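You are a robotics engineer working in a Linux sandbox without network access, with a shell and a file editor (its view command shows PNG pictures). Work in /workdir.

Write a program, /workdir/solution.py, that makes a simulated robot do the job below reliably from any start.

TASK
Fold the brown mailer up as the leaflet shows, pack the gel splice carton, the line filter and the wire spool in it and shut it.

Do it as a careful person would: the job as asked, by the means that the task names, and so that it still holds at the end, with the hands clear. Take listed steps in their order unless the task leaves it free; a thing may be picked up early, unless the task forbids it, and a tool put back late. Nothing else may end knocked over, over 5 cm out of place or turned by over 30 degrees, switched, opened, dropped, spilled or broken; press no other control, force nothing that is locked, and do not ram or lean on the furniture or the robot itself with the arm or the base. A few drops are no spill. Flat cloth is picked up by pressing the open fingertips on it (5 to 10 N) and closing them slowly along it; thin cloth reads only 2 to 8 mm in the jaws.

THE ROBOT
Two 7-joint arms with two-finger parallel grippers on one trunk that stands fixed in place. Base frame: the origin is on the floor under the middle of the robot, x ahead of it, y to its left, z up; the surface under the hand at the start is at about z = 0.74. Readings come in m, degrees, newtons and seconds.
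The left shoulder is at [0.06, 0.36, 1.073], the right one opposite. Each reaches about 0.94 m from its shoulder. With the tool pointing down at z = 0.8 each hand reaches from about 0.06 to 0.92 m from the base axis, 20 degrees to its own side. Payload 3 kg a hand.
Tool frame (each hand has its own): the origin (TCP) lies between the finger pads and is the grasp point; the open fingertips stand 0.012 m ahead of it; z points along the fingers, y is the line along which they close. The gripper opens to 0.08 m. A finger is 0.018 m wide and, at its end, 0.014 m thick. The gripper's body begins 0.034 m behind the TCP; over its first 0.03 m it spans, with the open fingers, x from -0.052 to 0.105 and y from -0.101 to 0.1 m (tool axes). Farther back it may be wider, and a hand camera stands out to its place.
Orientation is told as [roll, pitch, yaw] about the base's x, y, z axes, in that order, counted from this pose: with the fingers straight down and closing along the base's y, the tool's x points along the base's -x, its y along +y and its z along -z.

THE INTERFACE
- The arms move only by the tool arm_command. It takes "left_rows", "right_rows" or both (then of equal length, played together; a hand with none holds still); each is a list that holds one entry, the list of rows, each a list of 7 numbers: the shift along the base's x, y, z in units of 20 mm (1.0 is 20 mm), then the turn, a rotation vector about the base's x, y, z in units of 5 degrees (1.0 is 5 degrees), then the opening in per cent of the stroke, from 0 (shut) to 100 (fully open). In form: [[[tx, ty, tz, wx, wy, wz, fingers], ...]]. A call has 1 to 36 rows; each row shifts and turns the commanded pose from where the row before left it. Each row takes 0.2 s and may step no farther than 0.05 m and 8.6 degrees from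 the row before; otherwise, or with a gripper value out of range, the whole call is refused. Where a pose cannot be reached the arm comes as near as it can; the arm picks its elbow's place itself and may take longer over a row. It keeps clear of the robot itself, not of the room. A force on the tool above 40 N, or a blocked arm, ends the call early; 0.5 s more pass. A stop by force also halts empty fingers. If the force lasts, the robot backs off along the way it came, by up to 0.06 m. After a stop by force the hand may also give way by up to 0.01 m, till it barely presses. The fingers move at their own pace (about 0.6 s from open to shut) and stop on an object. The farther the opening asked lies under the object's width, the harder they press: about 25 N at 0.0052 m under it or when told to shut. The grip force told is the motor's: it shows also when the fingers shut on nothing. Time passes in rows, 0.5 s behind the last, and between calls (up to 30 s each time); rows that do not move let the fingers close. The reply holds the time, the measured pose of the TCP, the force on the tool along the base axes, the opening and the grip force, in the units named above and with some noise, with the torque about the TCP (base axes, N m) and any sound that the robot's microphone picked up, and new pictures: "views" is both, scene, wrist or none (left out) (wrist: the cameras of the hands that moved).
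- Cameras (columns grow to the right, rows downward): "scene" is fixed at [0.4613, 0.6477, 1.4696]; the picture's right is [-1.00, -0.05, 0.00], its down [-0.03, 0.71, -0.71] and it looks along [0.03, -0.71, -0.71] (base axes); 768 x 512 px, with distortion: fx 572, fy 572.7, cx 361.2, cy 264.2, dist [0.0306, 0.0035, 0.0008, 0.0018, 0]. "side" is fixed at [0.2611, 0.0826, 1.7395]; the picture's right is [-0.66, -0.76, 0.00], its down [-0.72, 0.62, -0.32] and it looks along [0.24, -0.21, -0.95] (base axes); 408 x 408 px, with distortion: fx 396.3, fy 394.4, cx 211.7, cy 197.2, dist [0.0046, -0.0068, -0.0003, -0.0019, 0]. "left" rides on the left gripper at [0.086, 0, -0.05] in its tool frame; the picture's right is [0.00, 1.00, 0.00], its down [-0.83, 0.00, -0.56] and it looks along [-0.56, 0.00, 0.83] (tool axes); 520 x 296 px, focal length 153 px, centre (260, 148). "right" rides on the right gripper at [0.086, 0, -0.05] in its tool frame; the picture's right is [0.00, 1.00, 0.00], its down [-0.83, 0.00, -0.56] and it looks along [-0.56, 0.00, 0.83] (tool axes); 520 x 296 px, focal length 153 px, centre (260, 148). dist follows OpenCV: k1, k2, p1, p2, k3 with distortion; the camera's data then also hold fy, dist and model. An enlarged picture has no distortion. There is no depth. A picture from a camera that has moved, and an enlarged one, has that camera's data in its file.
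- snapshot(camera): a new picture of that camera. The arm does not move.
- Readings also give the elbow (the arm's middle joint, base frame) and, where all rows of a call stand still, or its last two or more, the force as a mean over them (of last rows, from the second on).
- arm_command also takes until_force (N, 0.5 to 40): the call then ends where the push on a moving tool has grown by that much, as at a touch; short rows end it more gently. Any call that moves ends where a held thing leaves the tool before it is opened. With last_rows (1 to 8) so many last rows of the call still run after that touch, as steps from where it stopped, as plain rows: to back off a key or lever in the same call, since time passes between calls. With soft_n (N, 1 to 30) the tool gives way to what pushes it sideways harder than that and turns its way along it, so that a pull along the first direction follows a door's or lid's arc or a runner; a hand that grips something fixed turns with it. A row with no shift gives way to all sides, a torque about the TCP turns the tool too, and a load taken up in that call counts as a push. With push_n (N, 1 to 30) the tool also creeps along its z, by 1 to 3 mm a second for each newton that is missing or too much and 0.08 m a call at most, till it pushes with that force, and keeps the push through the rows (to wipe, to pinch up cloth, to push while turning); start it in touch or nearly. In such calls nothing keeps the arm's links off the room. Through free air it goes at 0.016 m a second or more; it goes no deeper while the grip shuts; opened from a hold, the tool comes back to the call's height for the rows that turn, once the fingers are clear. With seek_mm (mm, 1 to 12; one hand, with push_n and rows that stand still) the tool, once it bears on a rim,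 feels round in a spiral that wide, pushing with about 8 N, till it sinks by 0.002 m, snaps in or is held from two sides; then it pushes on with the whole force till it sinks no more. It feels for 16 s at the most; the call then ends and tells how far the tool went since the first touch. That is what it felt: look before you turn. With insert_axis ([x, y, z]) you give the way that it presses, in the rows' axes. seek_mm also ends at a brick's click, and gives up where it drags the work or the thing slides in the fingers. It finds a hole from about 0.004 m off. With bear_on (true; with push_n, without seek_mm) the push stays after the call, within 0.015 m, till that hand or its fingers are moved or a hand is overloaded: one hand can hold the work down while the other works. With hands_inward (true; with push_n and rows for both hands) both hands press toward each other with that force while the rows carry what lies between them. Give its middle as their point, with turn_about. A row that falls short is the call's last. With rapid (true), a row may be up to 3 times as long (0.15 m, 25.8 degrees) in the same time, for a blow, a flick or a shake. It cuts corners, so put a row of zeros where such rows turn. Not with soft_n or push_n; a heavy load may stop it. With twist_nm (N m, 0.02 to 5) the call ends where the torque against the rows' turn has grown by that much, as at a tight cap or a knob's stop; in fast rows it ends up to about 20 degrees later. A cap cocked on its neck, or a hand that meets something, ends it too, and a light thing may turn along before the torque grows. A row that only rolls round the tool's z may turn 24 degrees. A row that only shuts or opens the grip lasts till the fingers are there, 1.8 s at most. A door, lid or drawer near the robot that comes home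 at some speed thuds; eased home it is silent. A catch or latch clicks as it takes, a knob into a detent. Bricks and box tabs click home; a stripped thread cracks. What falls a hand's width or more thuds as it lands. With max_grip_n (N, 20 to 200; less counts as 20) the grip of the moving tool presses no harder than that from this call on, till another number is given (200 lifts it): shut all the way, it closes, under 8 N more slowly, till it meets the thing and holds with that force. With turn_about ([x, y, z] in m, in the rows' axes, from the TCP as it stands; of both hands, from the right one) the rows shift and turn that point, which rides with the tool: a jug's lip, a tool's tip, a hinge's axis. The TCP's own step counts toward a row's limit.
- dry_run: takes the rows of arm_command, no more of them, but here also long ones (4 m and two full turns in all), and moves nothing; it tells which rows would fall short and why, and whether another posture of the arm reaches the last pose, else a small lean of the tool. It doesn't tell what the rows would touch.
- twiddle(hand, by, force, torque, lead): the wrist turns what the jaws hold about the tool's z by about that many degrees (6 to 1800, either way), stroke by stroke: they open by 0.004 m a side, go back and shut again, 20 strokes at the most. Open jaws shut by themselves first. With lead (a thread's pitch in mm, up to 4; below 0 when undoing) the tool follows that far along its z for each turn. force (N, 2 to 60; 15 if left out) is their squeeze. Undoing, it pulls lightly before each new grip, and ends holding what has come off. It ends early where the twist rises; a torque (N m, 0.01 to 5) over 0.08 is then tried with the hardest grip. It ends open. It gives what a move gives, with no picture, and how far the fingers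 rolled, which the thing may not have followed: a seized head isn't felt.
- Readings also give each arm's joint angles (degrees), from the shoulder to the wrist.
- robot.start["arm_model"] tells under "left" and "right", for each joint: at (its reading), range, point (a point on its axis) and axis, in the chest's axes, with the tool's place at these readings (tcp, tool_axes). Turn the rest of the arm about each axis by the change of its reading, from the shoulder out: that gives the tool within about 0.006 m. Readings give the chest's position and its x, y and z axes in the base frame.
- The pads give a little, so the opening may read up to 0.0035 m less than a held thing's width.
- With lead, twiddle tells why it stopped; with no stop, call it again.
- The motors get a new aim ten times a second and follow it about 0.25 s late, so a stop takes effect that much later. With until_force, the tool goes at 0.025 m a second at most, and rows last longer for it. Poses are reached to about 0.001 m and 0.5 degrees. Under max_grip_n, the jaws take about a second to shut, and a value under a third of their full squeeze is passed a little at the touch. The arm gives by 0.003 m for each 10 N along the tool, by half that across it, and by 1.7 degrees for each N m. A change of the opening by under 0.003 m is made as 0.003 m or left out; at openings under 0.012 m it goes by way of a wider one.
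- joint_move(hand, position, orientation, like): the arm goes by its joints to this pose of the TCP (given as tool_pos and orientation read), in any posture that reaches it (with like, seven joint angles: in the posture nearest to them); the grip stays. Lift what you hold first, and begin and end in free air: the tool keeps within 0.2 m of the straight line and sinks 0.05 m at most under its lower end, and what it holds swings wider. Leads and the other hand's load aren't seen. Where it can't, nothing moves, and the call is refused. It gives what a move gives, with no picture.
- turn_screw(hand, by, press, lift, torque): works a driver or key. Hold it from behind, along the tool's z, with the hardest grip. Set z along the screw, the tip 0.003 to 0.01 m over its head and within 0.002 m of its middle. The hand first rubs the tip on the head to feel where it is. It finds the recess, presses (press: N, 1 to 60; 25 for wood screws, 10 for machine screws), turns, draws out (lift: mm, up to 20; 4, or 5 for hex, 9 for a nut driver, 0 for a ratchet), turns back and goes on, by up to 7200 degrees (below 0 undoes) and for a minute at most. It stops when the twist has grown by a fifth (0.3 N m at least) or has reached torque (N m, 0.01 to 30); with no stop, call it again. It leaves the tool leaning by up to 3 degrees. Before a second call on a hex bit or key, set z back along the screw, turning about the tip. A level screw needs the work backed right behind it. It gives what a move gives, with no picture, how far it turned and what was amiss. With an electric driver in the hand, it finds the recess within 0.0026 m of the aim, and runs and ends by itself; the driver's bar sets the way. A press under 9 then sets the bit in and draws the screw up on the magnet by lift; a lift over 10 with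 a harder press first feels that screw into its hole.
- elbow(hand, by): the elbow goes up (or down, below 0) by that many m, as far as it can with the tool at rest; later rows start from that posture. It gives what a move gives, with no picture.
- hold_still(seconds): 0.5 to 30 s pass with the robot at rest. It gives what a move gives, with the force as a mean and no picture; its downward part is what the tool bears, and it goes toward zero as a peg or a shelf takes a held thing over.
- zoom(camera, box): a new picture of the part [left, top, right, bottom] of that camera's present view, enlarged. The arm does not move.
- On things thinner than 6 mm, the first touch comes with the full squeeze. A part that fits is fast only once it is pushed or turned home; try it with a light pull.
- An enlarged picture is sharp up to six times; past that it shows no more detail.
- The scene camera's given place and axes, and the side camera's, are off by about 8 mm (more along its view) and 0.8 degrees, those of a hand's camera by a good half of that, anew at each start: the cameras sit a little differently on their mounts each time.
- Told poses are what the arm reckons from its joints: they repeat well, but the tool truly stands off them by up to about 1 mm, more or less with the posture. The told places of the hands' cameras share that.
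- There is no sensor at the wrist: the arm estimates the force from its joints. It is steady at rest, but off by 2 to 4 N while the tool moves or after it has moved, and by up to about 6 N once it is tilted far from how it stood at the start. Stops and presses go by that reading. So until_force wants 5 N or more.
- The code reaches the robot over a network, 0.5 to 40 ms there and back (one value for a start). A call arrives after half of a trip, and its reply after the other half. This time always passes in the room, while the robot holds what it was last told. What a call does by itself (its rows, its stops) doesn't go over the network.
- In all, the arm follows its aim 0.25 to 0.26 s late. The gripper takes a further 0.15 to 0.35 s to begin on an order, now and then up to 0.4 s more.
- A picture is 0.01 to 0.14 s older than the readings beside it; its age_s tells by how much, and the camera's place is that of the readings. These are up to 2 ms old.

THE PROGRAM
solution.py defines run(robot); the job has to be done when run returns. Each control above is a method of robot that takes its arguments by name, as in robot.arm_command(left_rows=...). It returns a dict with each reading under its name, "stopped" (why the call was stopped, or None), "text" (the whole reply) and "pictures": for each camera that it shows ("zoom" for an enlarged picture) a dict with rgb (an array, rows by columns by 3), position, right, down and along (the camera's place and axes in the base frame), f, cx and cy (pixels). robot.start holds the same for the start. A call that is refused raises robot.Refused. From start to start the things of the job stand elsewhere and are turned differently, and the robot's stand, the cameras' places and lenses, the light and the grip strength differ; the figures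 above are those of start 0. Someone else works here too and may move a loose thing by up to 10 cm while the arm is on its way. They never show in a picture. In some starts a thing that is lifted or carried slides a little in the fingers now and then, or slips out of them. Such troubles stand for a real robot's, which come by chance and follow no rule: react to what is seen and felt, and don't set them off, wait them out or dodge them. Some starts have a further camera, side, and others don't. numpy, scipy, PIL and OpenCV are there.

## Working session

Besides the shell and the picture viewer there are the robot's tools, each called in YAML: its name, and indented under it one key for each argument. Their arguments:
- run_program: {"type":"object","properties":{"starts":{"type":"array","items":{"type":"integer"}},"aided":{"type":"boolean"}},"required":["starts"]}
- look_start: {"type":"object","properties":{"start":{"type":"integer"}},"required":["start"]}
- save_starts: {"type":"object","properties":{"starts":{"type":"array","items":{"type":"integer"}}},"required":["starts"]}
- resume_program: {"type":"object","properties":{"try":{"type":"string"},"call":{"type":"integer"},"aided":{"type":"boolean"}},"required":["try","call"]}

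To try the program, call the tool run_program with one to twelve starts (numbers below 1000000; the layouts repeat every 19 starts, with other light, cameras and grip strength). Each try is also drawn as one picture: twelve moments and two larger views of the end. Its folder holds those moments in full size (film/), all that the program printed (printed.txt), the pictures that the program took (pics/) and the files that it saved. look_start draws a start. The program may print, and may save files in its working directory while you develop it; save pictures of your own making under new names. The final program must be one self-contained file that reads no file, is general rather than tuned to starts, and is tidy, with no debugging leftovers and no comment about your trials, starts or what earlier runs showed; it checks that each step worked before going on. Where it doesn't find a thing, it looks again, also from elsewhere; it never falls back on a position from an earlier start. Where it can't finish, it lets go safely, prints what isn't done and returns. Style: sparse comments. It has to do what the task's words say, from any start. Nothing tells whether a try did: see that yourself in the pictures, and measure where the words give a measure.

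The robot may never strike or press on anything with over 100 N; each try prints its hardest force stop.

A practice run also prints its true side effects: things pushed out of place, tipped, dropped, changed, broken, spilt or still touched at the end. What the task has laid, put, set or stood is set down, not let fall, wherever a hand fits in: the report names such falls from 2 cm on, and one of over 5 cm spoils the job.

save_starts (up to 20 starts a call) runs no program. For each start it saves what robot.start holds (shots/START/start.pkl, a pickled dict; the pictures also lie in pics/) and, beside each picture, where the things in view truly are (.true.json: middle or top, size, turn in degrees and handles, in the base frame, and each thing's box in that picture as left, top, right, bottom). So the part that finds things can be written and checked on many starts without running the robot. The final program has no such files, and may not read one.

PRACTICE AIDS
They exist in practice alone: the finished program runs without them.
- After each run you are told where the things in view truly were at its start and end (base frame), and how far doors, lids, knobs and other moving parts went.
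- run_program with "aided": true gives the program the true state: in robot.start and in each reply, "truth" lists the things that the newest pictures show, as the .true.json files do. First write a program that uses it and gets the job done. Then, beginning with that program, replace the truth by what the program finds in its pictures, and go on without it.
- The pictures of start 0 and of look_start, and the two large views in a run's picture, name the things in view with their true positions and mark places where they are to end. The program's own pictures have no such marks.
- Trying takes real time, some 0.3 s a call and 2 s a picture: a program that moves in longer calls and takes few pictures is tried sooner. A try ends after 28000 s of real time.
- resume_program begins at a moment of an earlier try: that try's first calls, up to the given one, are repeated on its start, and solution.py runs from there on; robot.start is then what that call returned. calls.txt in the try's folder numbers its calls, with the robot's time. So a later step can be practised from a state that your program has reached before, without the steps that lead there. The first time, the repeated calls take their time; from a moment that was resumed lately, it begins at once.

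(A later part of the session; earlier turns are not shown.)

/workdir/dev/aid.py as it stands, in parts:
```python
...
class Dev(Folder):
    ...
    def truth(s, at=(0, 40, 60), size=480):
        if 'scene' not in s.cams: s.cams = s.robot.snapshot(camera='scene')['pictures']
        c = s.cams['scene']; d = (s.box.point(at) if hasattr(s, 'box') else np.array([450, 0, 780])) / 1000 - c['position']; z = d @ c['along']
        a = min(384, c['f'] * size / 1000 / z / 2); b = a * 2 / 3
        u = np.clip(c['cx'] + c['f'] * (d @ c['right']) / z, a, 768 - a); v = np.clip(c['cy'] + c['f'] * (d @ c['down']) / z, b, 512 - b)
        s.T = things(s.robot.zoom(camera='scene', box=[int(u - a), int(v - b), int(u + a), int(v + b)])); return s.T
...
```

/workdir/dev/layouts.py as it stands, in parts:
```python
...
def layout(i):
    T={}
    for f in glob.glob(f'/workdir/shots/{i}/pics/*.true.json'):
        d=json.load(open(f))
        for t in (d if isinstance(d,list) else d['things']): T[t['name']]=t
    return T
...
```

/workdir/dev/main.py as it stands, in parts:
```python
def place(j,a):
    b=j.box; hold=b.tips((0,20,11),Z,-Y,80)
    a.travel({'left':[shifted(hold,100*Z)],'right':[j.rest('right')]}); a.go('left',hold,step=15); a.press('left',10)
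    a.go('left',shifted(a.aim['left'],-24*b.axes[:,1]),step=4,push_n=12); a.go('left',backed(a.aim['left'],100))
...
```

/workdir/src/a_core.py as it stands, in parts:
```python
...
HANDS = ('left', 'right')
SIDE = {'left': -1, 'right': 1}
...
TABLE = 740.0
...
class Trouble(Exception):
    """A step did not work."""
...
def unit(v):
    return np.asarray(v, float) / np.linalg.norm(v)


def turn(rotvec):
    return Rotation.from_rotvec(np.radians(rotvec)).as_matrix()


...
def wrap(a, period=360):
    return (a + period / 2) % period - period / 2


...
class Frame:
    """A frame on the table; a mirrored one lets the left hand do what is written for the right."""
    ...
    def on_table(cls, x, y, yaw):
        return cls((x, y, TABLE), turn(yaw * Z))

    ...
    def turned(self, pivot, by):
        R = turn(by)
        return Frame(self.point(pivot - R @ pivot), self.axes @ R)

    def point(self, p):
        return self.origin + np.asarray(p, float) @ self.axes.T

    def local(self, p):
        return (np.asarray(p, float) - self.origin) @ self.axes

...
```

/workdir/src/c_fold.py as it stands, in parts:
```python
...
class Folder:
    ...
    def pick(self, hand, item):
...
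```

View /workdir/out/s.png

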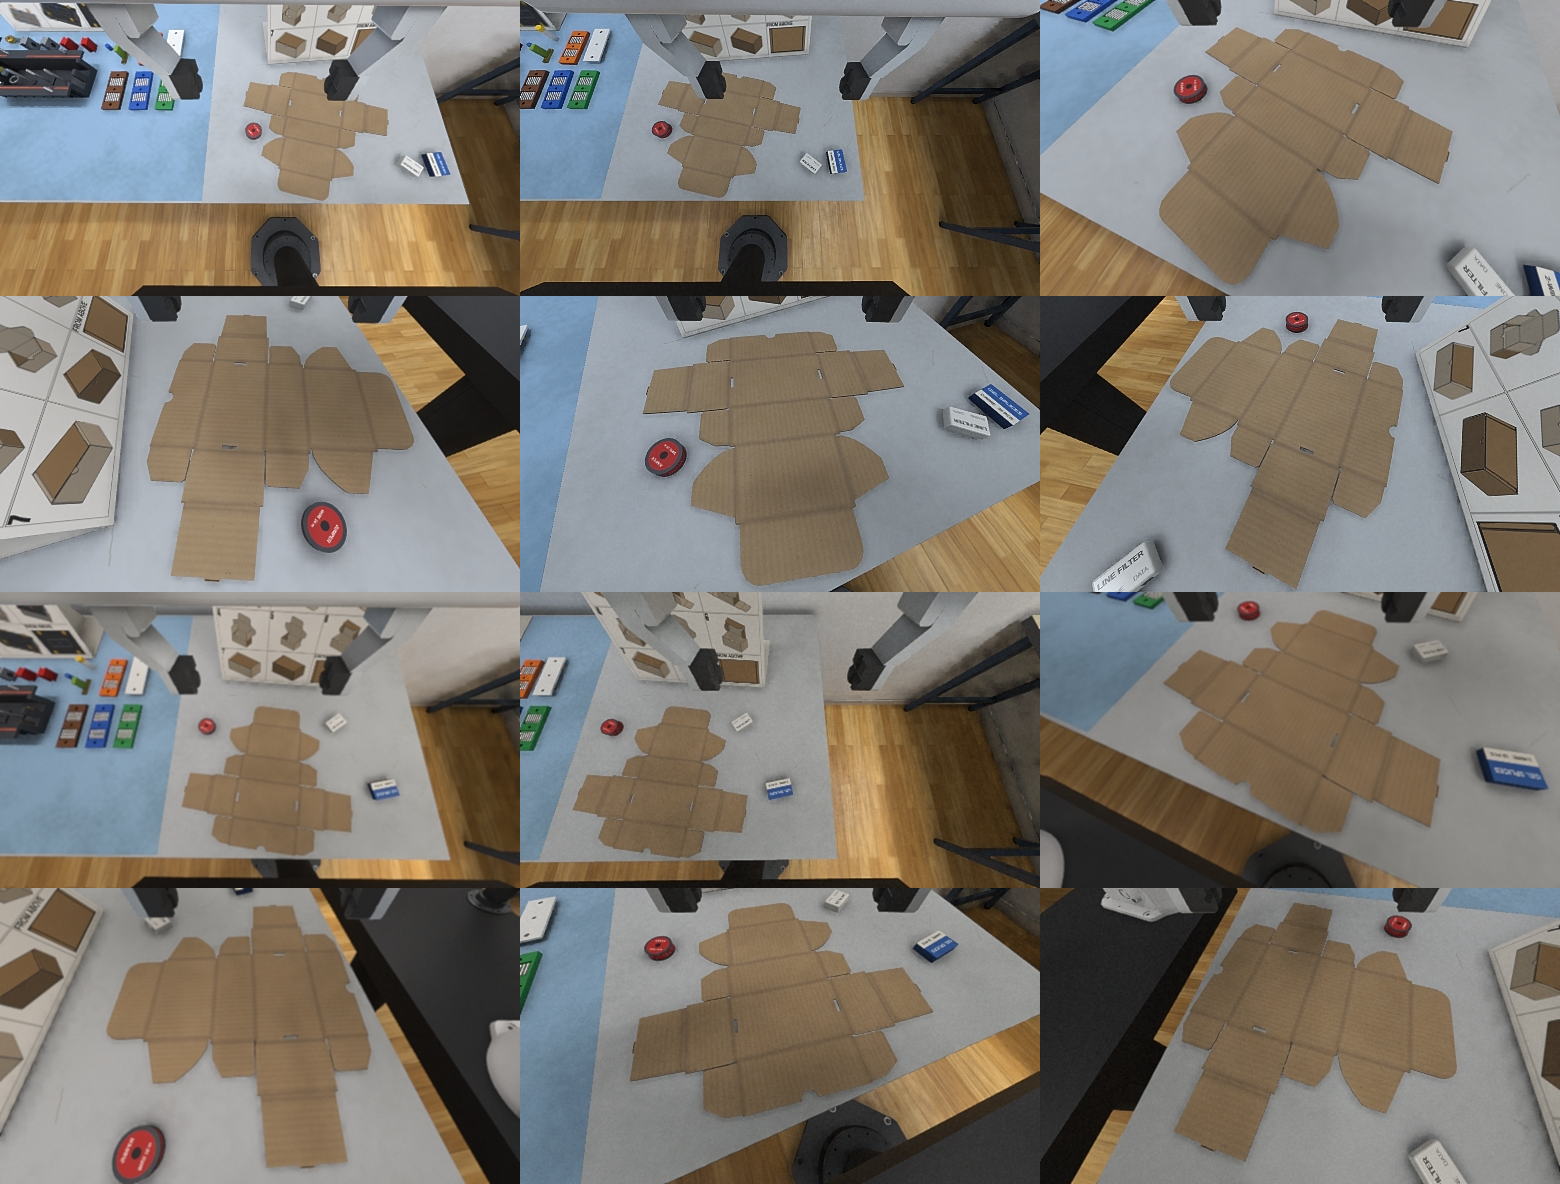

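```bash
cd /workdir; cat > src/b_vision.py <<'E'


Panel = namedtuple('Panel', 'parent outward hinge outline')


def cut_blank():
    """The flat blank's panels, parents first; each folds up about a hinge that far along outward."""
    def symmetric(*half):
        return np.array([*half, *[(-x, y) for x, y in half[::-1] if x]])

    panels = {
        'base': Panel(None, None, 0, symmetric((88.3, -51.5), (88.3, 51.5))),
        'front': Panel('base', -Y, 51.5, symmetric((85, -51.5), (85, -117.7), (10, -117.7), (7, -110.6), (0, -107.7))),
        'back': Panel('base', Y, 51.5, symmetric((85, 51.5), (85, 118.4))),
        'lid': Panel('back', Y, 118.4, symmetric((77.1, 118.4), (77.1, 218))),
        'tuck': Panel('lid', Y, 218, symmetric((72, 218), (72, 258), (69, 269), (61, 277), (50, 280)))}
    ear = np.array([(85, 53.5), (127, 54), (131, 58.5), (131, 99.5), (106, 114.8), (85, 115.1)])
    wing = np.array([(77.1, 121), (100, 129), (120, 146), (135, 163), (135, 191), (77.1, 211)])
    for hand, s in SIDE.items():
        def strip(a, b, near, far):
            return np.array([(a, -near), (b, -far), (b, far), (a, near)])

        for name, parent, hinge, outline in (
                ('front ear', 'front', 85, ear * [1, -1]), ('back ear', 'back', 85, ear), ('wing', 'lid', 77.1, wing),
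                ('outer', 'base', 88.3, strip(88.3, 155.2, 52.5, 52.5)), ('top', hand + ' outer', 155.2, strip(155.2, 162.1, 48, 48)),
                ('inner', hand + ' top', 162.1, strip(162.1, 226.5, 48, 45.5))):
            panels[hand + ' ' + name] = Panel(parent, s * X, hinge, outline * [s, 1])
    return panels


PANELS = cut_blank()


def panel_frames(box, folds):
    frames = {}
    for name, (parent, outward, hinge, _) in PANELS.items():
        frames[name] = frames.get(parent, box)
        if folds.get(name):
            frames[name] = frames[name].turned(hinge * outward + 1.5 * Z, folds[name] * np.cross(outward, Z))
    return frames


def at_height(points, z):
    return np.c_[points, np.full(len(points), z)]


def along_outline(outline, spacing):
    """Evenly spaced points on a polygon, with the direction of its side at each."""
    points, ways = [], []
    for a, b in zip(outline, np.roll(outline, -1, 0)):
        n = max(1, int(np.linalg.norm(b - a) / spacing))
        points += [a + (b - a) * (i + 0.5) / n for i in range(n)]
        ways += [unit(b - a)] * n
    return np.array(points), np.array(ways)


def corners(*spans):
    return np.array(np.meshgrid(*spans), float).reshape(len(spans), -1).T


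def sample(image, uv, outside=0):
    uv = np.asarray(uv, np.float32)
    flat = uv.reshape(len(uv), -1, 2)
    values = cv2.remap(np.asarray(image, np.float32), flat, None, cv2.INTER_LINEAR, borderValue=[outside] * 3)
    return values.reshape(uv.shape[:-1] + np.shape(image)[2:])


def fill(mask, uv, value=1):
    cv2.fillPoly(mask, [np.round(8 * np.clip(uv, -9000, 9000)).astype(np.int32)], value, shift=3)


class View:
    """A hand camera's picture. The mount is a shift and a turn that correct the camera's told place."""
    HAND = (((-14, 14), (-66, 66), (-34, 14)), ((-54, 34), (-104, 104), (-110, -32)),
            ((0, 108), (-20, 20), (-110, -32)), ((-60, 60), (-60, 60), (-300, -100)))
    FINGER_SLOPE = 0.37

    def __init__(self, picture, mount, other=None):
        self.told = Frame(1000 * np.array(picture['position']), np.c_[picture['right'], picture['down'], picture['along']])
        self.f, self.centre = picture['f'], np.array([picture['cx'], picture['cy']]) - 0.5
        self.rgb = picture['rgb'].astype(np.float32)
        self.mount = mount
        self.shape = self.rgb.shape[:2]
        self.pixels = np.dstack(np.meshgrid(np.arange(self.shape[1]), np.arange(self.shape[0])))
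        self.clear = (self.pixels[..., 1] < self.centre[1] + self.FINGER_SLOPE * self.f).astype(np.uint8)
        for spans in self.HAND if other else ():
            block = Frame(other.p, other.R).point(corners(*spans))
            if self.camera().local(block)[:, 2].min() > 5:
                fill(self.clear, cv2.convexHull(self.project(block).astype(np.float32))[:, 0], 0)
        self.balance()

    def balance(self):
        """Tells each pixel's colour against the table's, which is the commonest near-grey in the picture."""
        logs = np.log(self.rgb + 8)
        mix = np.array([[1, 0, -1], [-0.5, 1, -0.5], [1 / 3, 1 / 3, 1 / 3]], np.float32)
        tones = logs @ mix.T
        spot = self.on_plane(self.pixels)
        near = tones[(self.clear > 0) & (np.abs(spot[..., 0] - 550) < 300) & (np.abs(spot[..., 1]) < 400)]
        grey = near[(np.abs(near[:, 0]) < 0.3) & (near[:, 2] > np.log(60))]
        if len(grey) < 200:
            raise Trouble('the table is not in view')
        for _ in range(3):
            table = np.median(grey, 0)
            grey = near[(np.abs(near - table) < (0.1, 0.05, 0.4)).all(1)]
        self.warm, self.green, self.light = np.moveaxis(tones - table, 2, 0)
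        self.grey = (np.abs(self.warm) < 0.18) & (np.abs(self.green) < 0.1) & (self.light > -0.8)
        self.card = np.clip(self.warm / 0.5, 0, 1) * np.clip(3 + 10 * self.green, 0, 1)

    def camera(self, mount=None):
        mount = self.mount if mount is None else mount
        return Frame(self.told.point(mount[:3]), self.told.axes @ turn(mount[3:]))

    def project(self, points, mount=None):
        p = self.camera(mount).local(points)
        return self.centre + self.f * p[..., :2] / np.maximum(p[..., 2:], 1)

    def on_plane(self, uv, height=0):
        camera = self.camera()
        slopes = (uv - self.centre) / self.f
        rays = np.concatenate([slopes, np.ones_like(slopes[..., :1])], -1) @ camera.axes.T
        return camera.origin + rays * (TABLE + height - camera.origin[2]) / np.minimum(rays[..., 2:], -1e-3)

    def silhouette(self, box, folds):
        mask = np.zeros(self.shape, np.uint8)
        for name, frame in panel_frames(box, folds).items():
            for z in (0, 1.5, 3):
                fill(mask, self.project(frame.point(at_height(PANELS[name].outline, z))))
        return mask

    def find_steps(self, image, uv, normals, reach):
        """Along each normal: how far away the image drops most steeply, and by how much."""
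        offsets = np.arange(-2 * np.ceil(reach) - 5, 2 * np.ceil(reach) + 6) / 2
        profile = sample(image, uv[:, None] + offsets[:, None] * normals[:, None])
        kernel = np.array([[1, 2, 3, 3, 0, -3, -3, -2, -1]], np.float32) / 9
        drop = cv2.filter2D(profile, -1, kernel)[:, 4:-4]
        offsets = offsets[4:-4]
        best = 1 + np.argmax((drop - 0.25 * np.abs(offsets) / reach)[:, 1:-1], 1)
        a, b, c = (drop[np.arange(len(uv)), best + i] for i in (-1, 0, 1))
        return offsets[best] + 0.25 * np.clip((a - c) / np.minimum(a - 2 * b + c, -1e-6), -2, 2), b

    def match_outline(self, box, folds, table, reach):
        """Pairs the points of the mailer's outline that should show against the table with the edges seen."""
        frames, mask = panel_frames(box, folds), self.silhouette(box, folds)
        names, points, uv, ways = [], [], [], []
        for name, panel in PANELS.items():
            flat, way = along_outline(panel.outline, 5)
            faces = [at_height(flat, z) for z in (0, 3)]
            low, high = (self.project(frames[name].point(face)) for face in faces)
            side = self.project(frames[name].point(faces[0] + at_height(way, 0))) - low
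            normal = side[:, ::-1] * [1, -1] / np.linalg.norm(side, axis=1, keepdims=True).clip(1e-9)
            for n in (normal, -normal):
                upper = (((high - low) * n).sum(1) > 0)[:, None]
                names += [name] * len(flat)
                points.append(np.where(upper, faces[1], faces[0]))
                uv.append(np.where(upper, high, low))
                ways.append(n)
        names, points, uv, normals = np.array(names), np.vstack(points), np.vstack(uv), np.vstack(ways)
        beyond = uv[:, None] + np.array([1.5, 3, 4.5])[:, None] * normals[:, None]
        keep = (sample(mask, beyond).max(1) < 0.5) & (sample(mask, uv - 2 * normals) > 0.5)
        keep &= (sample(self.clear, uv - 3 * normals) > 0.99) & (sample(self.clear, beyond[:, 2]) > 0.99)
        keep &= table.local(self.on_plane(beyond[:, 2]))[:, 1] > 4
        names, points, uv, normals = names[keep], points[keep], uv[keep], normals[keep]
        if not keep.any():
            raise Trouble('the mailer is not in view')
        scale = self.f / np.linalg.norm(box.origin - self.told.origin)
        offset, drop = self.find_steps(self.card, uv, normals, max(2, reach * scale))
        return Match(names, points, uv + offset[:, None] * normals, normals / scale, offset / scale, drop > 0.35)


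Match = namedtuple('Match', 'names points uv normals offset found')
Fit = namedtuple('Fit', 'box folds agree')


def fit_mailer(views, box, folds, table, loose=None, calibrate=False, reaches=(24, 16, 10, 6, 4, 3)):
    """Moves the mailer, its loose folds (name: spread) and perhaps the camera's mount till the outline lies on the edges seen."""
    loose = loose or {}
    spread = np.array([100, 100, 50, *loose.values(), *([4, 4, 4, 0.5, 0.5, 0.5] if calibrate else [])], float)

    def state(v):
        moved = Frame(box.point([v[0], v[1], 0]), box.axes @ turn(v[2] * Z))
        return moved, {**folds, **{n: folds.get(n, 0) + d for n, d in zip(loose, v[3:])}}, v[-6:] if calibrate else None

    def errors(v, matches):
        moved, bent, mount = state(v)
        frames = panel_frames(moved, bent)
        origins, axes = (np.array([getattr(f, key) for f in frames.values()]) for key in ('origin', 'axes'))
        out = []
        for view, (index, m) in zip(views, matches):
            points = origins[index] + np.einsum('nij,nj->ni', axes[index], m.points)
            out.append(((view.project(points, mount) - m.uv) * m.normals).sum(1)[m.found])
        return np.concatenate(out)

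    v = np.zeros(len(spread))
    for reach in reaches:
        matches = [view.match_outline(*state(v)[:2], table, reach) for view in views]
        matches = [(np.array([list(PANELS).index(n) for n in m.names]), m) for m in matches]
        for _ in range(3):
            e = errors(v, matches)
            slopes = np.array([errors(v + 0.01 * d, matches) - e for d in np.eye(len(v))]).T / 0.01
            weight = 0.2 / (1 + (4 * e / reach) ** 2)
            v -= np.linalg.solve(slopes.T * weight @ slopes + np.diag(spread ** -2), slopes.T * weight @ e + v / spread ** 2)
        if calibrate:
            views[0].mount[:] = v[-6:]
    moved, bent, _ = state(v)
    matches = [view.match_outline(moved, bent, table, 4) for view in views]
    names, good = (np.concatenate(a) for a in zip(*[(m.names, m.found & (np.abs(m.offset) < 2.5)) for m in matches]))
    return Fit(moved, bent, {'all': good.mean(), **{n: good[names == n].mean() for n in PANELS if (names == n).sum() > 3}})


class Map:
    """The table top seen from above, in cells."""
    CELL = 4

    def __init__(self, views):
        self.views = views
        self.points = np.dstack([*np.meshgrid(np.arange(150, 1000, self.CELL), np.arange(-700, 700, self.CELL)), np.full((350, 213), TABLE)])

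    def layer(self, pick, height=0):
        """The mean over the views of the image that pick takes from each; 0 where none sees the cell."""
        total = seen = 0
        for view in self.views:
            uv = view.project(self.points + height * Z)
            clear = sample(view.clear, uv) > 0.99
            total, seen = total + clear * sample(pick(view), uv), seen + clear
        return total / np.maximum(seen, 1)

    def table(self):
        """A frame on the table's front edge, with y pointing away from the robot."""
        grey = cv2.morphologyEx((self.layer(lambda v: v.grey) > 0.6).astype(np.uint8), cv2.MORPH_OPEN, np.ones((5, 5)))
        rows = np.flatnonzero(grey[:, :90].any(1))
        x, y = self.points[rows, grey[rows].argmax(1)].T[:2]
        if len(rows) < 30:
            raise Trouble("the table's edge is not in view")
        lines = [(a, b) for b in np.arange(-0.3, 0.3, 0.005) for a in np.arange(150, 500, 2)]
        a, b = max(lines, key=lambda line: (np.abs(x - line[0] - line[1] * y) < 4).sum())
        return fit_edge(self.views, Frame.on_table(a, 0, -90 - np.degrees(np.arctan(b))))

    def blank(self, table):
        """Roughly where the flat blank lies."""
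        brown = self.layer(lambda v: 2 * v.card - 1) * (table.local(self.points)[..., 1] > 0)
        half, best = 66, []
        brown = cv2.copyMakeBorder(brown.astype(np.float32), *[half] * 4, cv2.BORDER_CONSTANT)
        for yaw in range(0, 360, 5):
            shape = np.zeros((2 * half + 1,) * 2, np.uint8)
            for panel in PANELS.values():
                fill(shape, half + (panel.outline - BLANK_MIDDLE[:2]) @ turn(yaw * Z)[:2, :2].T / self.CELL)
            pattern = 2.0 * shape - cv2.dilate(shape, np.ones((11, 11)))
            _, score, _, (i, j) = cv2.minMaxLoc(cv2.matchTemplate(brown, pattern.astype(np.float32), cv2.TM_CCORR))
            best.append((score, yaw, i, j))
        _, yaw, i, j = max(best)
        return Frame.on_table(*(self.points[j, i] - turn(yaw * Z) @ BLANK_MIDDLE)[:2], yaw)


def fit_edge(views, table):
    for reach in (4, 2):
        found = []
        for view in views:
            line = at_height(corners(np.arange(-450, 450, 5), [0]), 0)
            uv, inner = (view.project(table.point(line + d)) for d in (0, Y))
            normals = (uv - inner) / np.linalg.norm(uv - inner, axis=1, keepdims=True).clip(1e-9)
            offset, drop = view.find_steps(view.grey, uv, normals, reach)
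            edge = uv + offset[:, None] * normals
            keep = (drop > 0.7) & (sample(view.clear, uv + 5 * normals) > 0.99) & (sample(view.clear, uv - 5 * normals) > 0.99)
            found.append(table.local(view.on_plane(edge[keep])))
        x, y, _ = np.vstack(found).T
        if len(x) < 20 or np.ptp(x) < 300:
            break
        a, b = least_squares(lambda v: v[0] + v[1] * x - y, (0, 0), loss='cauchy').x
        table = Frame(table.point(a * Y), table.axes @ turn(np.degrees(np.arctan(b)) * Z))
    return table


BLANK_MIDDLE = np.array([0, 43.0, 0])
E
cat > dev/t1.py <<'E'
import pickle,sys,time,glob
exec(open('src/a_core.py').read()); exec(open('src/b_vision.py').read())
np.set_printoptions(precision=2,suppress=True,linewidth=170)
def yaw(f): return np.degrees(np.arctan2(f.axes[1,0],f.axes[0,0]))
def draw(view,box,folds,table,s=2):
    im=cv2.resize(view.rgb[...,::-1].astype('u1'),None,fx=s,fy=s,interpolation=cv2.INTER_CUBIC); m=view.match_outline(box,folds,table,5)
    sc=np.linalg.norm(m.normals,axis=1)[:,None]**2
    for uv,n,o,f in zip(m.uv,m.normals/sc,m.offset,m.found):
        p=(uv-o*n+.5)*s-.5; cv2.circle(im,tuple(int(round(a*8)) for a in p),8,(0,255,0) if f and abs(o)<1 else (0,255,255) if f and abs(o)<2.5 else (0,0,255),-1,shift=3)
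    return cv2.rotate(im,cv2.ROTATE_180)
if __name__=='__main__':
  I=[]
  for d in sys.argv[1:]:
    o=pickle.load(open(f'runs/{d}/survey.pkl','rb')); M={h:np.zeros(6) for h in HANDS}; t=time.time()
    V=[View(p,M[h]) for h,p,_,_ in o]; m=[t for x in o for t in x[3] if t['name']=='brown mailer'][0]
    mp=Map(V[:2]); table=mp.table(); b=mp.blank(table); print(d,'table',table.origin,yaw(table),'blank',b.origin,yaw(b),'true',m['centre'],m['yaw'],time.time()-t)
    for h in HANDS:
        W=[v for v,x in zip(V,o) if x[0]==h]
        f=fit_mailer(W,b,{},table,calibrate=True); print(h,f.box.origin,yaw(f.box),M[h],f.agree['all'],time.time()-t)
        for w in W:
            g=fit_mailer([w],f.box,{},table,reaches=(6,3)); e=fit_edge([w],table); print('   ',g.box.origin,'%.2f %.2f'%(yaw(g.box),g.agree['all']),e.origin,'%.2f'%yaw(e))
        I.append(draw(W[2],f.box,{},table))
  cv2.imwrite('out/s.png',np.vstack([np.hstack(I[i:i+2]) for i in range(0,len(I),2)])[:, :])
E
python3 dev/t1.py 046_start2 046_start16
```

```text
046_start2 table [391.76  -0.   740.  ] -90.22527473698315 blank [ 483.03 -574.17  740.  ] -64.99999999999999 true [0.677, -0.007, 0.741] 77.0 0.7900762557983398Traceback (most recent call last):
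  File "/workdir/dev/t1.py", line 19, in <module>
    f=fit_mailer(W,b,{},table,calibrate=True); print(h,f.box.origin,yaw(f.box),M[h],f.agree['all'],time.time()-t)
  File "<string>", line 195, in fit_mailer
  File "<string>", line 164, in match_outline
Trouble: the mailer is not in view
```

```bash
cd /workdir; cat > dev/t2.py <<'E'
exec(open('dev/t1.py').read().split("if __name__")[0])
I=[]
for d in sys.argv[1:]:
    o=pickle.load(open(f'runs/{d}/survey.pkl','rb')); V=[View(p,np.zeros(6)) for h,p,_,_ in o]; mp=Map(V[:2])
    L=[mp.layer(lambda v:v.card)*255,mp.layer(lambda v:v.grey)*255,mp.layer(lambda v:v.light,18)*400+128,mp.layer(lambda v:v.warm)*100+128]
    I.append(np.hstack([np.clip(l,0,255).T[::-1,::-1] for l in L]))
cv2.imwrite('out/s.png',np.vstack(I))
E
python3 dev/t2.py 046_start2 046_start16
```

```text
[ WARN:0@1.172] global loadsave.cpp:1063 imwrite_ Unsupported depth image for selected encoder is fallbacked to CV_8U.
```

View /workdir/out/s.png

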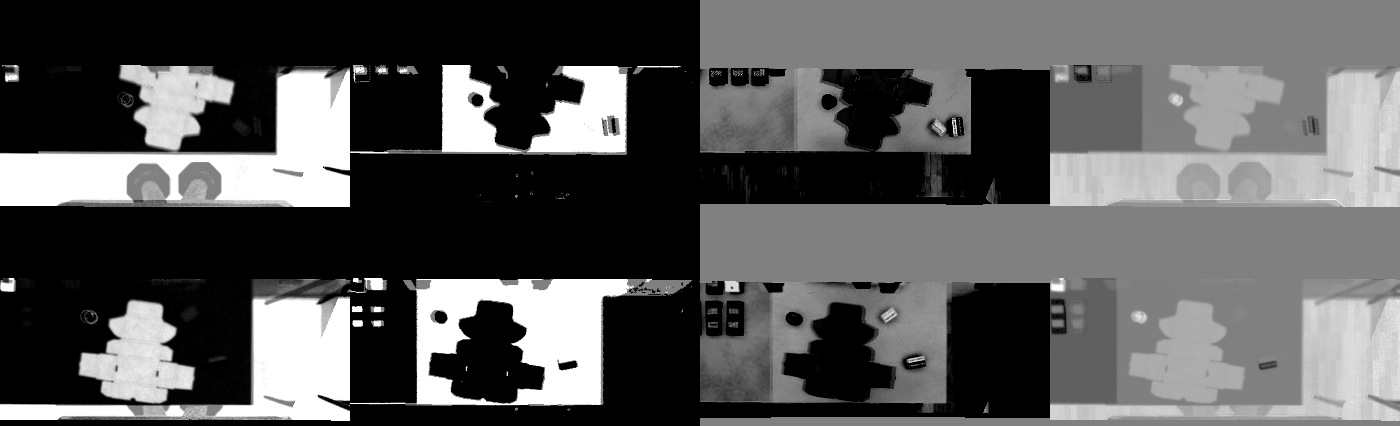

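```bash
cd /workdir; python3 - <<'E'
s=open('src/b_vision.py').read()
s=s.replace("FINGER_SLOPE = 0.37","FINGER_SLOPE = 0.34")
s=s.replace("""    def blank(self, table):
        \"\"\"Roughly where the flat blank lies.\"\"\"
        brown = self.layer(lambda v: 2 * v.card - 1) * (table.local(self.points)[..., 1] > 0)
""","""    def span(self, table):
        \"\"\"How far the bare table top reaches to the left and to the right.\"\"\"
        x, y, _ = table.local(self.points[self.layer(lambda v: v.grey) > 0.9]).T
        bins = np.arange(-700, 700, 8)
        count = np.histogram(x[(y > 10) & (y < 330)], bins)[0]
        return bins[np.flatnonzero(count > 70)[[0, -1]]] + (0, 8)

    def blank(self, table):
        \"\"\"Roughly where the flat blank lies.\"\"\"
        x, y, _ = np.moveaxis(table.local(self.points), 2, 0)
        left, right = self.span(table)
        brown = self.layer(lambda v: np.sign(v.card - 0.45)) * ((y > 0) & (x > left - 100) & (x < right))
""")
open('src/b_vision.py','w').write(s)
s=open('dev/t1.py').read().replace("yaw(table),'blank'","yaw(table),mp.span(table),'blank'");open('dev/t1.py','w').write(s)
E
python3 dev/t1.py 046_start2 046_start16
```

```text
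046_start2 table [391.76  -0.   740.  ] -90.22527473698315 [-332  404] blank [675.53 -15.13 740.  ] 75.0 true [0.677, -0.007, 0.741] 77.0 0.6060826778411865
left [677.79  -7.35 740.  ] 77.2175554868422 [ 3.74  1.99  1.41 -0.02 -0.2  -0.41] 0.9705128205128205 0.9061672687530518
    [677.89  -7.52 740.  ] 77.22 0.98 [386.26   0.02 740.  ] -90.08
    [677.74  -7.36 740.  ] 77.18 0.95 [391.76  -0.   740.  ] -90.23
    [677.85  -7.3  740.  ] 77.26 0.99 [387.57   0.01 740.  ] -89.88
right [678.72  -7.4  740.  ] 77.40314140675062 [ 1.54 -0.75 -4.65  0.23 -0.18 -0.43] 0.9608091024020228 1.272768259048462
    [678.95  -7.28 740.  ] 77.36 0.99 [386.7    0.02 740.  ] -89.88
    [678.62  -7.4  740.  ] 77.45 0.93 [391.76  -0.   740.  ] -90.23
    [678.72  -7.46 740.  ] 77.38 0.97 [388.76   0.01 740.  ] -89.88
046_start16 table [231.53  -0.   740.  ] -89.8244569698164 [-428  308] blank [367.65 151.47 740.  ] -100.0 true [0.371, 0.151, 0.741] -97.0 0.5653941631317139
left [369.56 150.34 740.  ] -97.88858280665241 [ 0.04  2.61 -2.14  0.05 -0.21  0.18] 0.9553775743707094 0.8394744396209717
    [369.12 149.75 740.  ] -97.90 0.96 [233.02   0.   740.  ] -90.34
    [369.71 150.84 740.  ] -97.89 0.98 [232.68   0.   740.  ] -90.39
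    [369.62 150.38 740.  ] -97.88 0.98 [234.94   0.01 740.  ] -90.20
right [369.8  149.27 740.  ] -97.41489554444672 [2.53 0.61 4.36 0.   0.01 0.18] 0.9719626168224299 1.2701489925384521
    [369.76 149.27 740.  ] -97.48 0.97 [234.72   0.01 740.  ] -89.99
    [369.82 149.39 740.  ] -97.45 0.99 [234.9    0.01 740.  ] -89.87
    [369.76 149.2  740.  ] -97.32 0.97 [235.42   0.01 740.  ] -89.95
```

View /workdir/out/s.png

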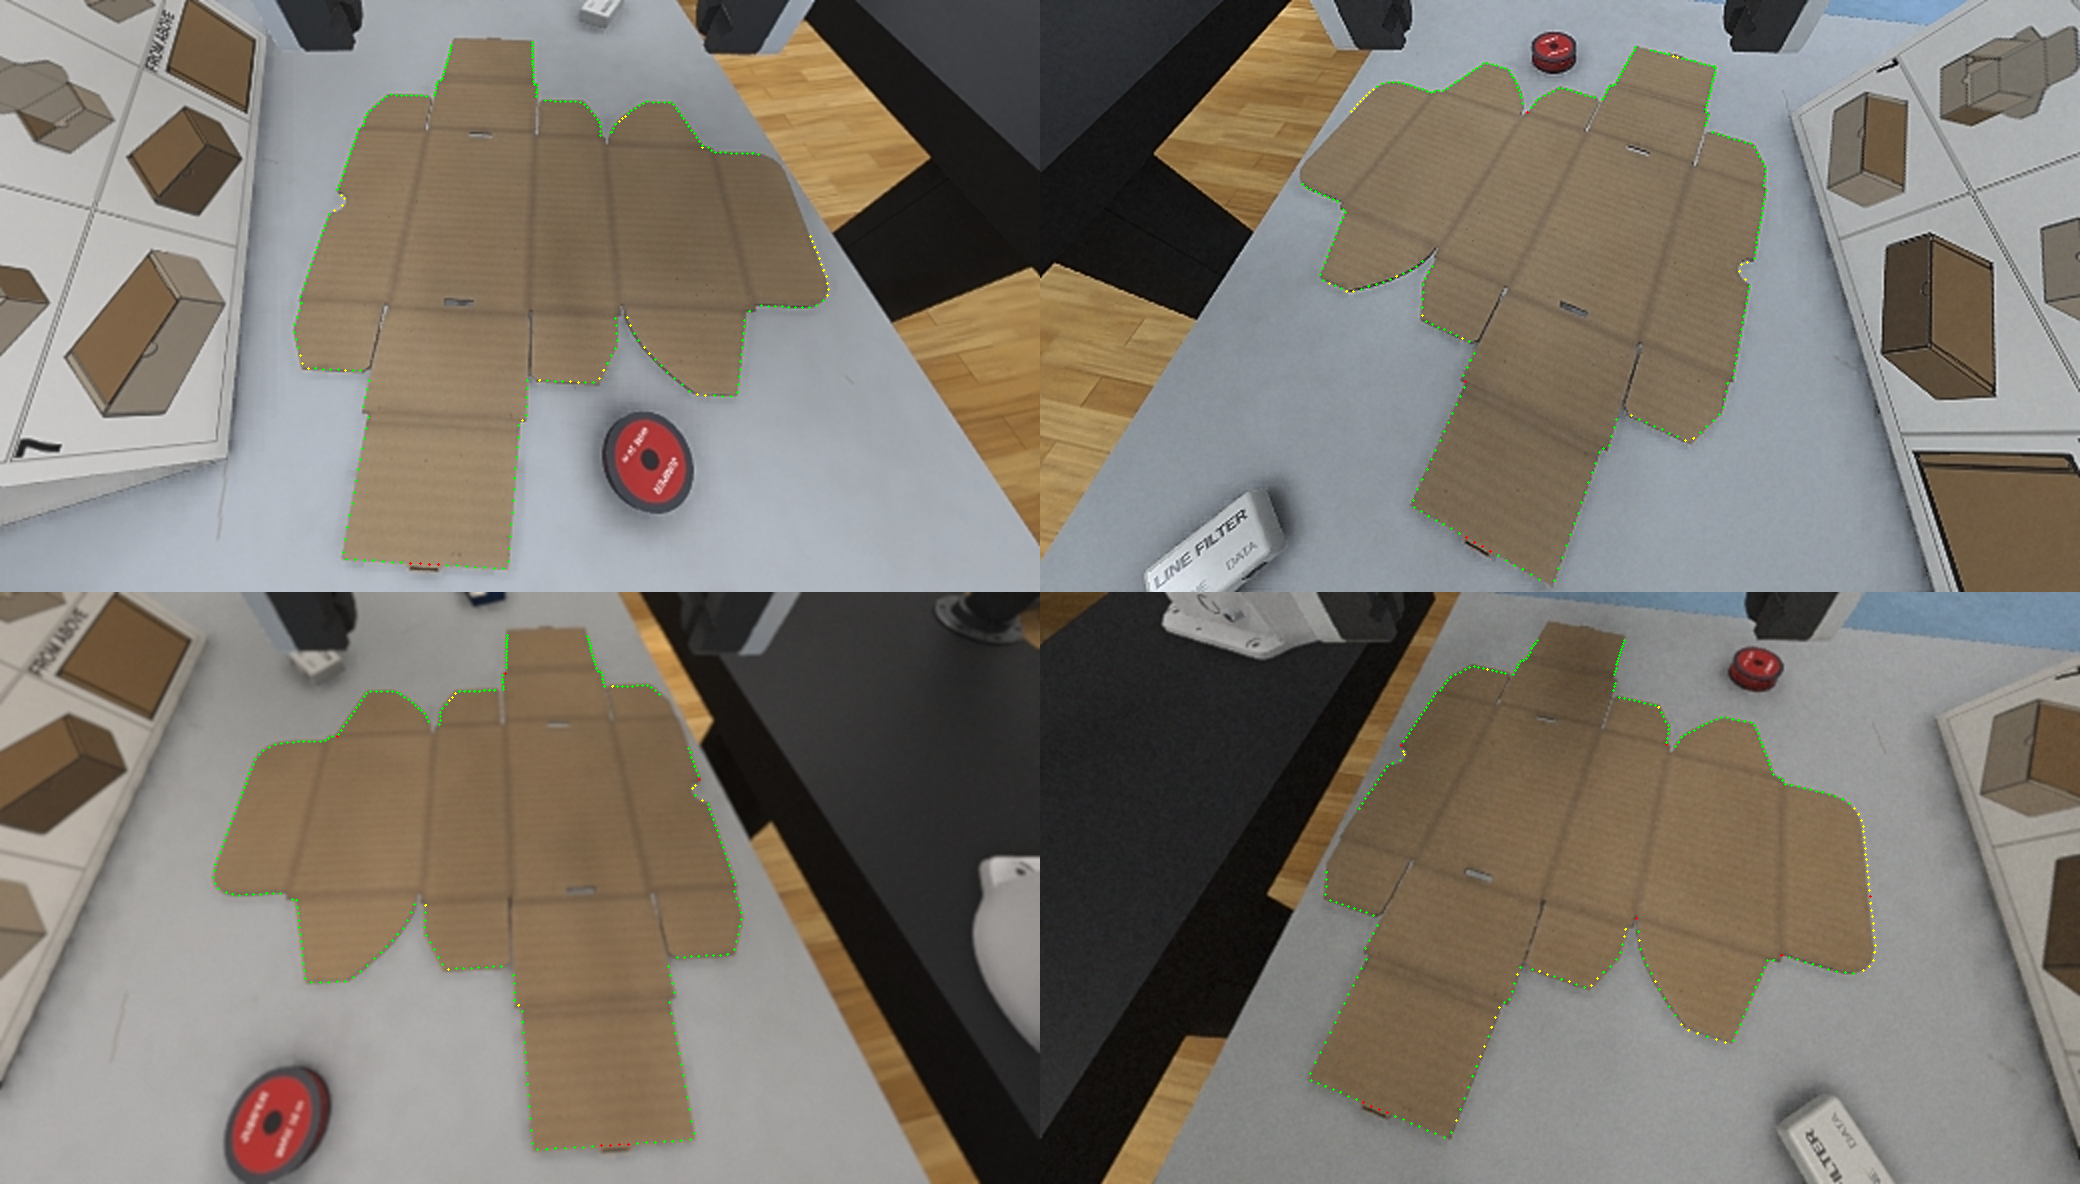

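```bash
cd /workdir; cat > dev/t3.py <<'E'
exec(open('dev/t1.py').read().split("if __name__")[0])
R={}
for d in sys.argv[1:]:
    o=pickle.load(open(f'runs/{d}/survey.pkl','rb')); M={h:np.zeros(6) for h in HANDS}
    V=[View(p,M[h]) for h,p,_,_ in o]; mp=Map(V[:2]); table=mp.table(); b=mp.blank(table); m=[t for x in o for t in x[3] if t['name']=='brown mailer'][0]
    for h in HANDS:
        W=[v for v,x in zip(V,o) if x[0]==h]; f=fit_mailer(W,b,{},table,calibrate=True); print(f.box.local(np.array(m['centre'])*1000),wrap(m['yaw']-yaw(f.box)),M[h])
        for w in W[1:]:
            k=w.match_outline(f.box,{},table,4)
            for n,p,of,fo in zip(k.names,k.points,k.offset,k.found):
                if not fo: continue
                P=PANELS[n].outline; Q=np.roll(P,-1,0); t=np.clip(((p[:2]-P)*(Q-P)).sum(1)/((Q-P)**2).sum(1),0,1)[:,None]; i=np.linalg.norm(P+t*(Q-P)-p[:2],axis=1).argmin()
                R.setdefault((n.replace('left ','').replace('right ',''),tuple(np.abs((P[i]+Q[i])/2).round().astype(int).tolist())),[[],[]])[int(p[2]>1)].append(of)
for k,v in sorted(R.items()):
    if len(v[0]+v[1])>15: print(k,*['%5.1f(%d)'%(np.median(a),len(a)) if a else '   -  ' for a in v])
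E
python3 dev/t3.py 046_start2 046_start16
```

```text
[0.17 0.84 1.  ] -0.21755548684220116 [ 3.74  1.99  1.41 -0.02 -0.2  -0.41]
[0.02 1.76 1.  ] -0.4031414067506205 [ 1.54 -0.75 -4.65  0.23 -0.18 -0.43]
[-0.85  1.33  1.  ] 0.8885828066524084 [ 0.04  2.61 -2.14  0.05 -0.21  0.18]
[-1.87  0.96  1.  ] 0.41489554444672194 [2.53 0.61 4.36 0.   0.01 0.18]
('back ear', (96, 115))   0.4(14)   0.4(36)
('back ear', (118, 107))   0.9(20)   0.7(60)
('back ear', (131, 79))   0.9(32)   0.7(96)
('front', (4, 109))  -1.6(3)  -0.9(13)
('front', (8, 114))  -2.3(6)  -1.3(10)
('front', (48, 118))   0.3(59)  -0.1(166)
('front ear', (96, 115))   0.3(14)  -0.1(40)
('front ear', (118, 107))    -     0.5(77)
('front ear', (131, 79))   0.6(32)   0.8(96)
('inner', (194, 47))  -0.2(144)  -0.1(228)
('inner', (226, 0))    -     0.0(226)
('lid', (77, 168))  -0.2(5)   0.1(12)
('outer', (122, 52))  -0.3(40)  -0.1(102)
('outer', (155, 0))   0.9(4)   0.0(14)
('top', (159, 48))   0.2(8)   0.2(20)
('tuck', (0, 280))    -    -1.8(96)
('tuck', (56, 278))    -    -1.1(18)
('tuck', (65, 273))    -    -0.7(20)
('tuck', (70, 264))  -0.5(10)   0.0(17)
('tuck', (72, 238))  -0.5(43)   0.1(77)
('wing', (89, 125))   0.8(13)   0.9(18)
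('wing', (106, 201))   0.2(12)   0.2(179)
('wing', (110, 138))   0.3(40)   0.8(40)
('wing', (128, 154))  -0.5(32)  -0.0(32)
('wing', (135, 177))  -0.9(20)  -0.5(60)
```

```bash
cd /workdir; python3 - <<'E'
s=open('src/b_vision.py').read()
s=s.replace("(72, 258), (69, 269), (61, 277), (50, 280)","(72, 257), (69, 268), (61, 276), (50, 278.4)").replace("(10, -117.7), (7, -110.6), (0, -107.7)","(11.3, -117.7), (8, -109.7), (0, -106.4)")
s=s.replace("(127, 54), (131, 58.5), (131, 99.5), (106, 114.8), (85, 115.1)","(127, 54), (131.8, 58.5), (131.8, 100), (106, 115.2), (85, 115.3)").replace("(100, 129), (120, 146), (135, 163), (135, 191)","(100, 128), (120, 145.5), (134.4, 162.5), (134.4, 191)")
open('src/b_vision.py','w').write(s)
E
cat > dev/t4.py <<'E'
exec(open('dev/t1.py').read().split("if __name__")[0])
sys.path.insert(0,'dev'); from layouts import layout
I=[]
for i in range(19):
    s=pickle.load(open(f'shots/{i}/start.pkl','rb')); T=layout(i); J=[]
    for n,h in(('line filter','right'),('gel splice carton','right'),('wire spool','left')):
        v=View(s['pictures'][h],np.zeros(6)); c=np.array(T[n]['centre'])*1000
        P=np.dstack([*np.meshgrid(c[0]+np.arange(-60,60,1.),c[1]+np.arange(-60,60,1.)),np.full((120,120),757)]); uv=v.project(P)
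        J.append(sample(v.rgb,uv)[...,::-1])
        if n=='line filter': J.append(np.dstack([sample(v.light,uv)*400+128]*3))
    I.append(np.vstack(J))
cv2.imwrite('out/s.png',np.clip(np.vstack([np.hstack(I[:10]),np.hstack(I[10:]+I[:1])]),0,255).astype('u1'))
E
python3 dev/t4.py
```

```text
(no output)
```

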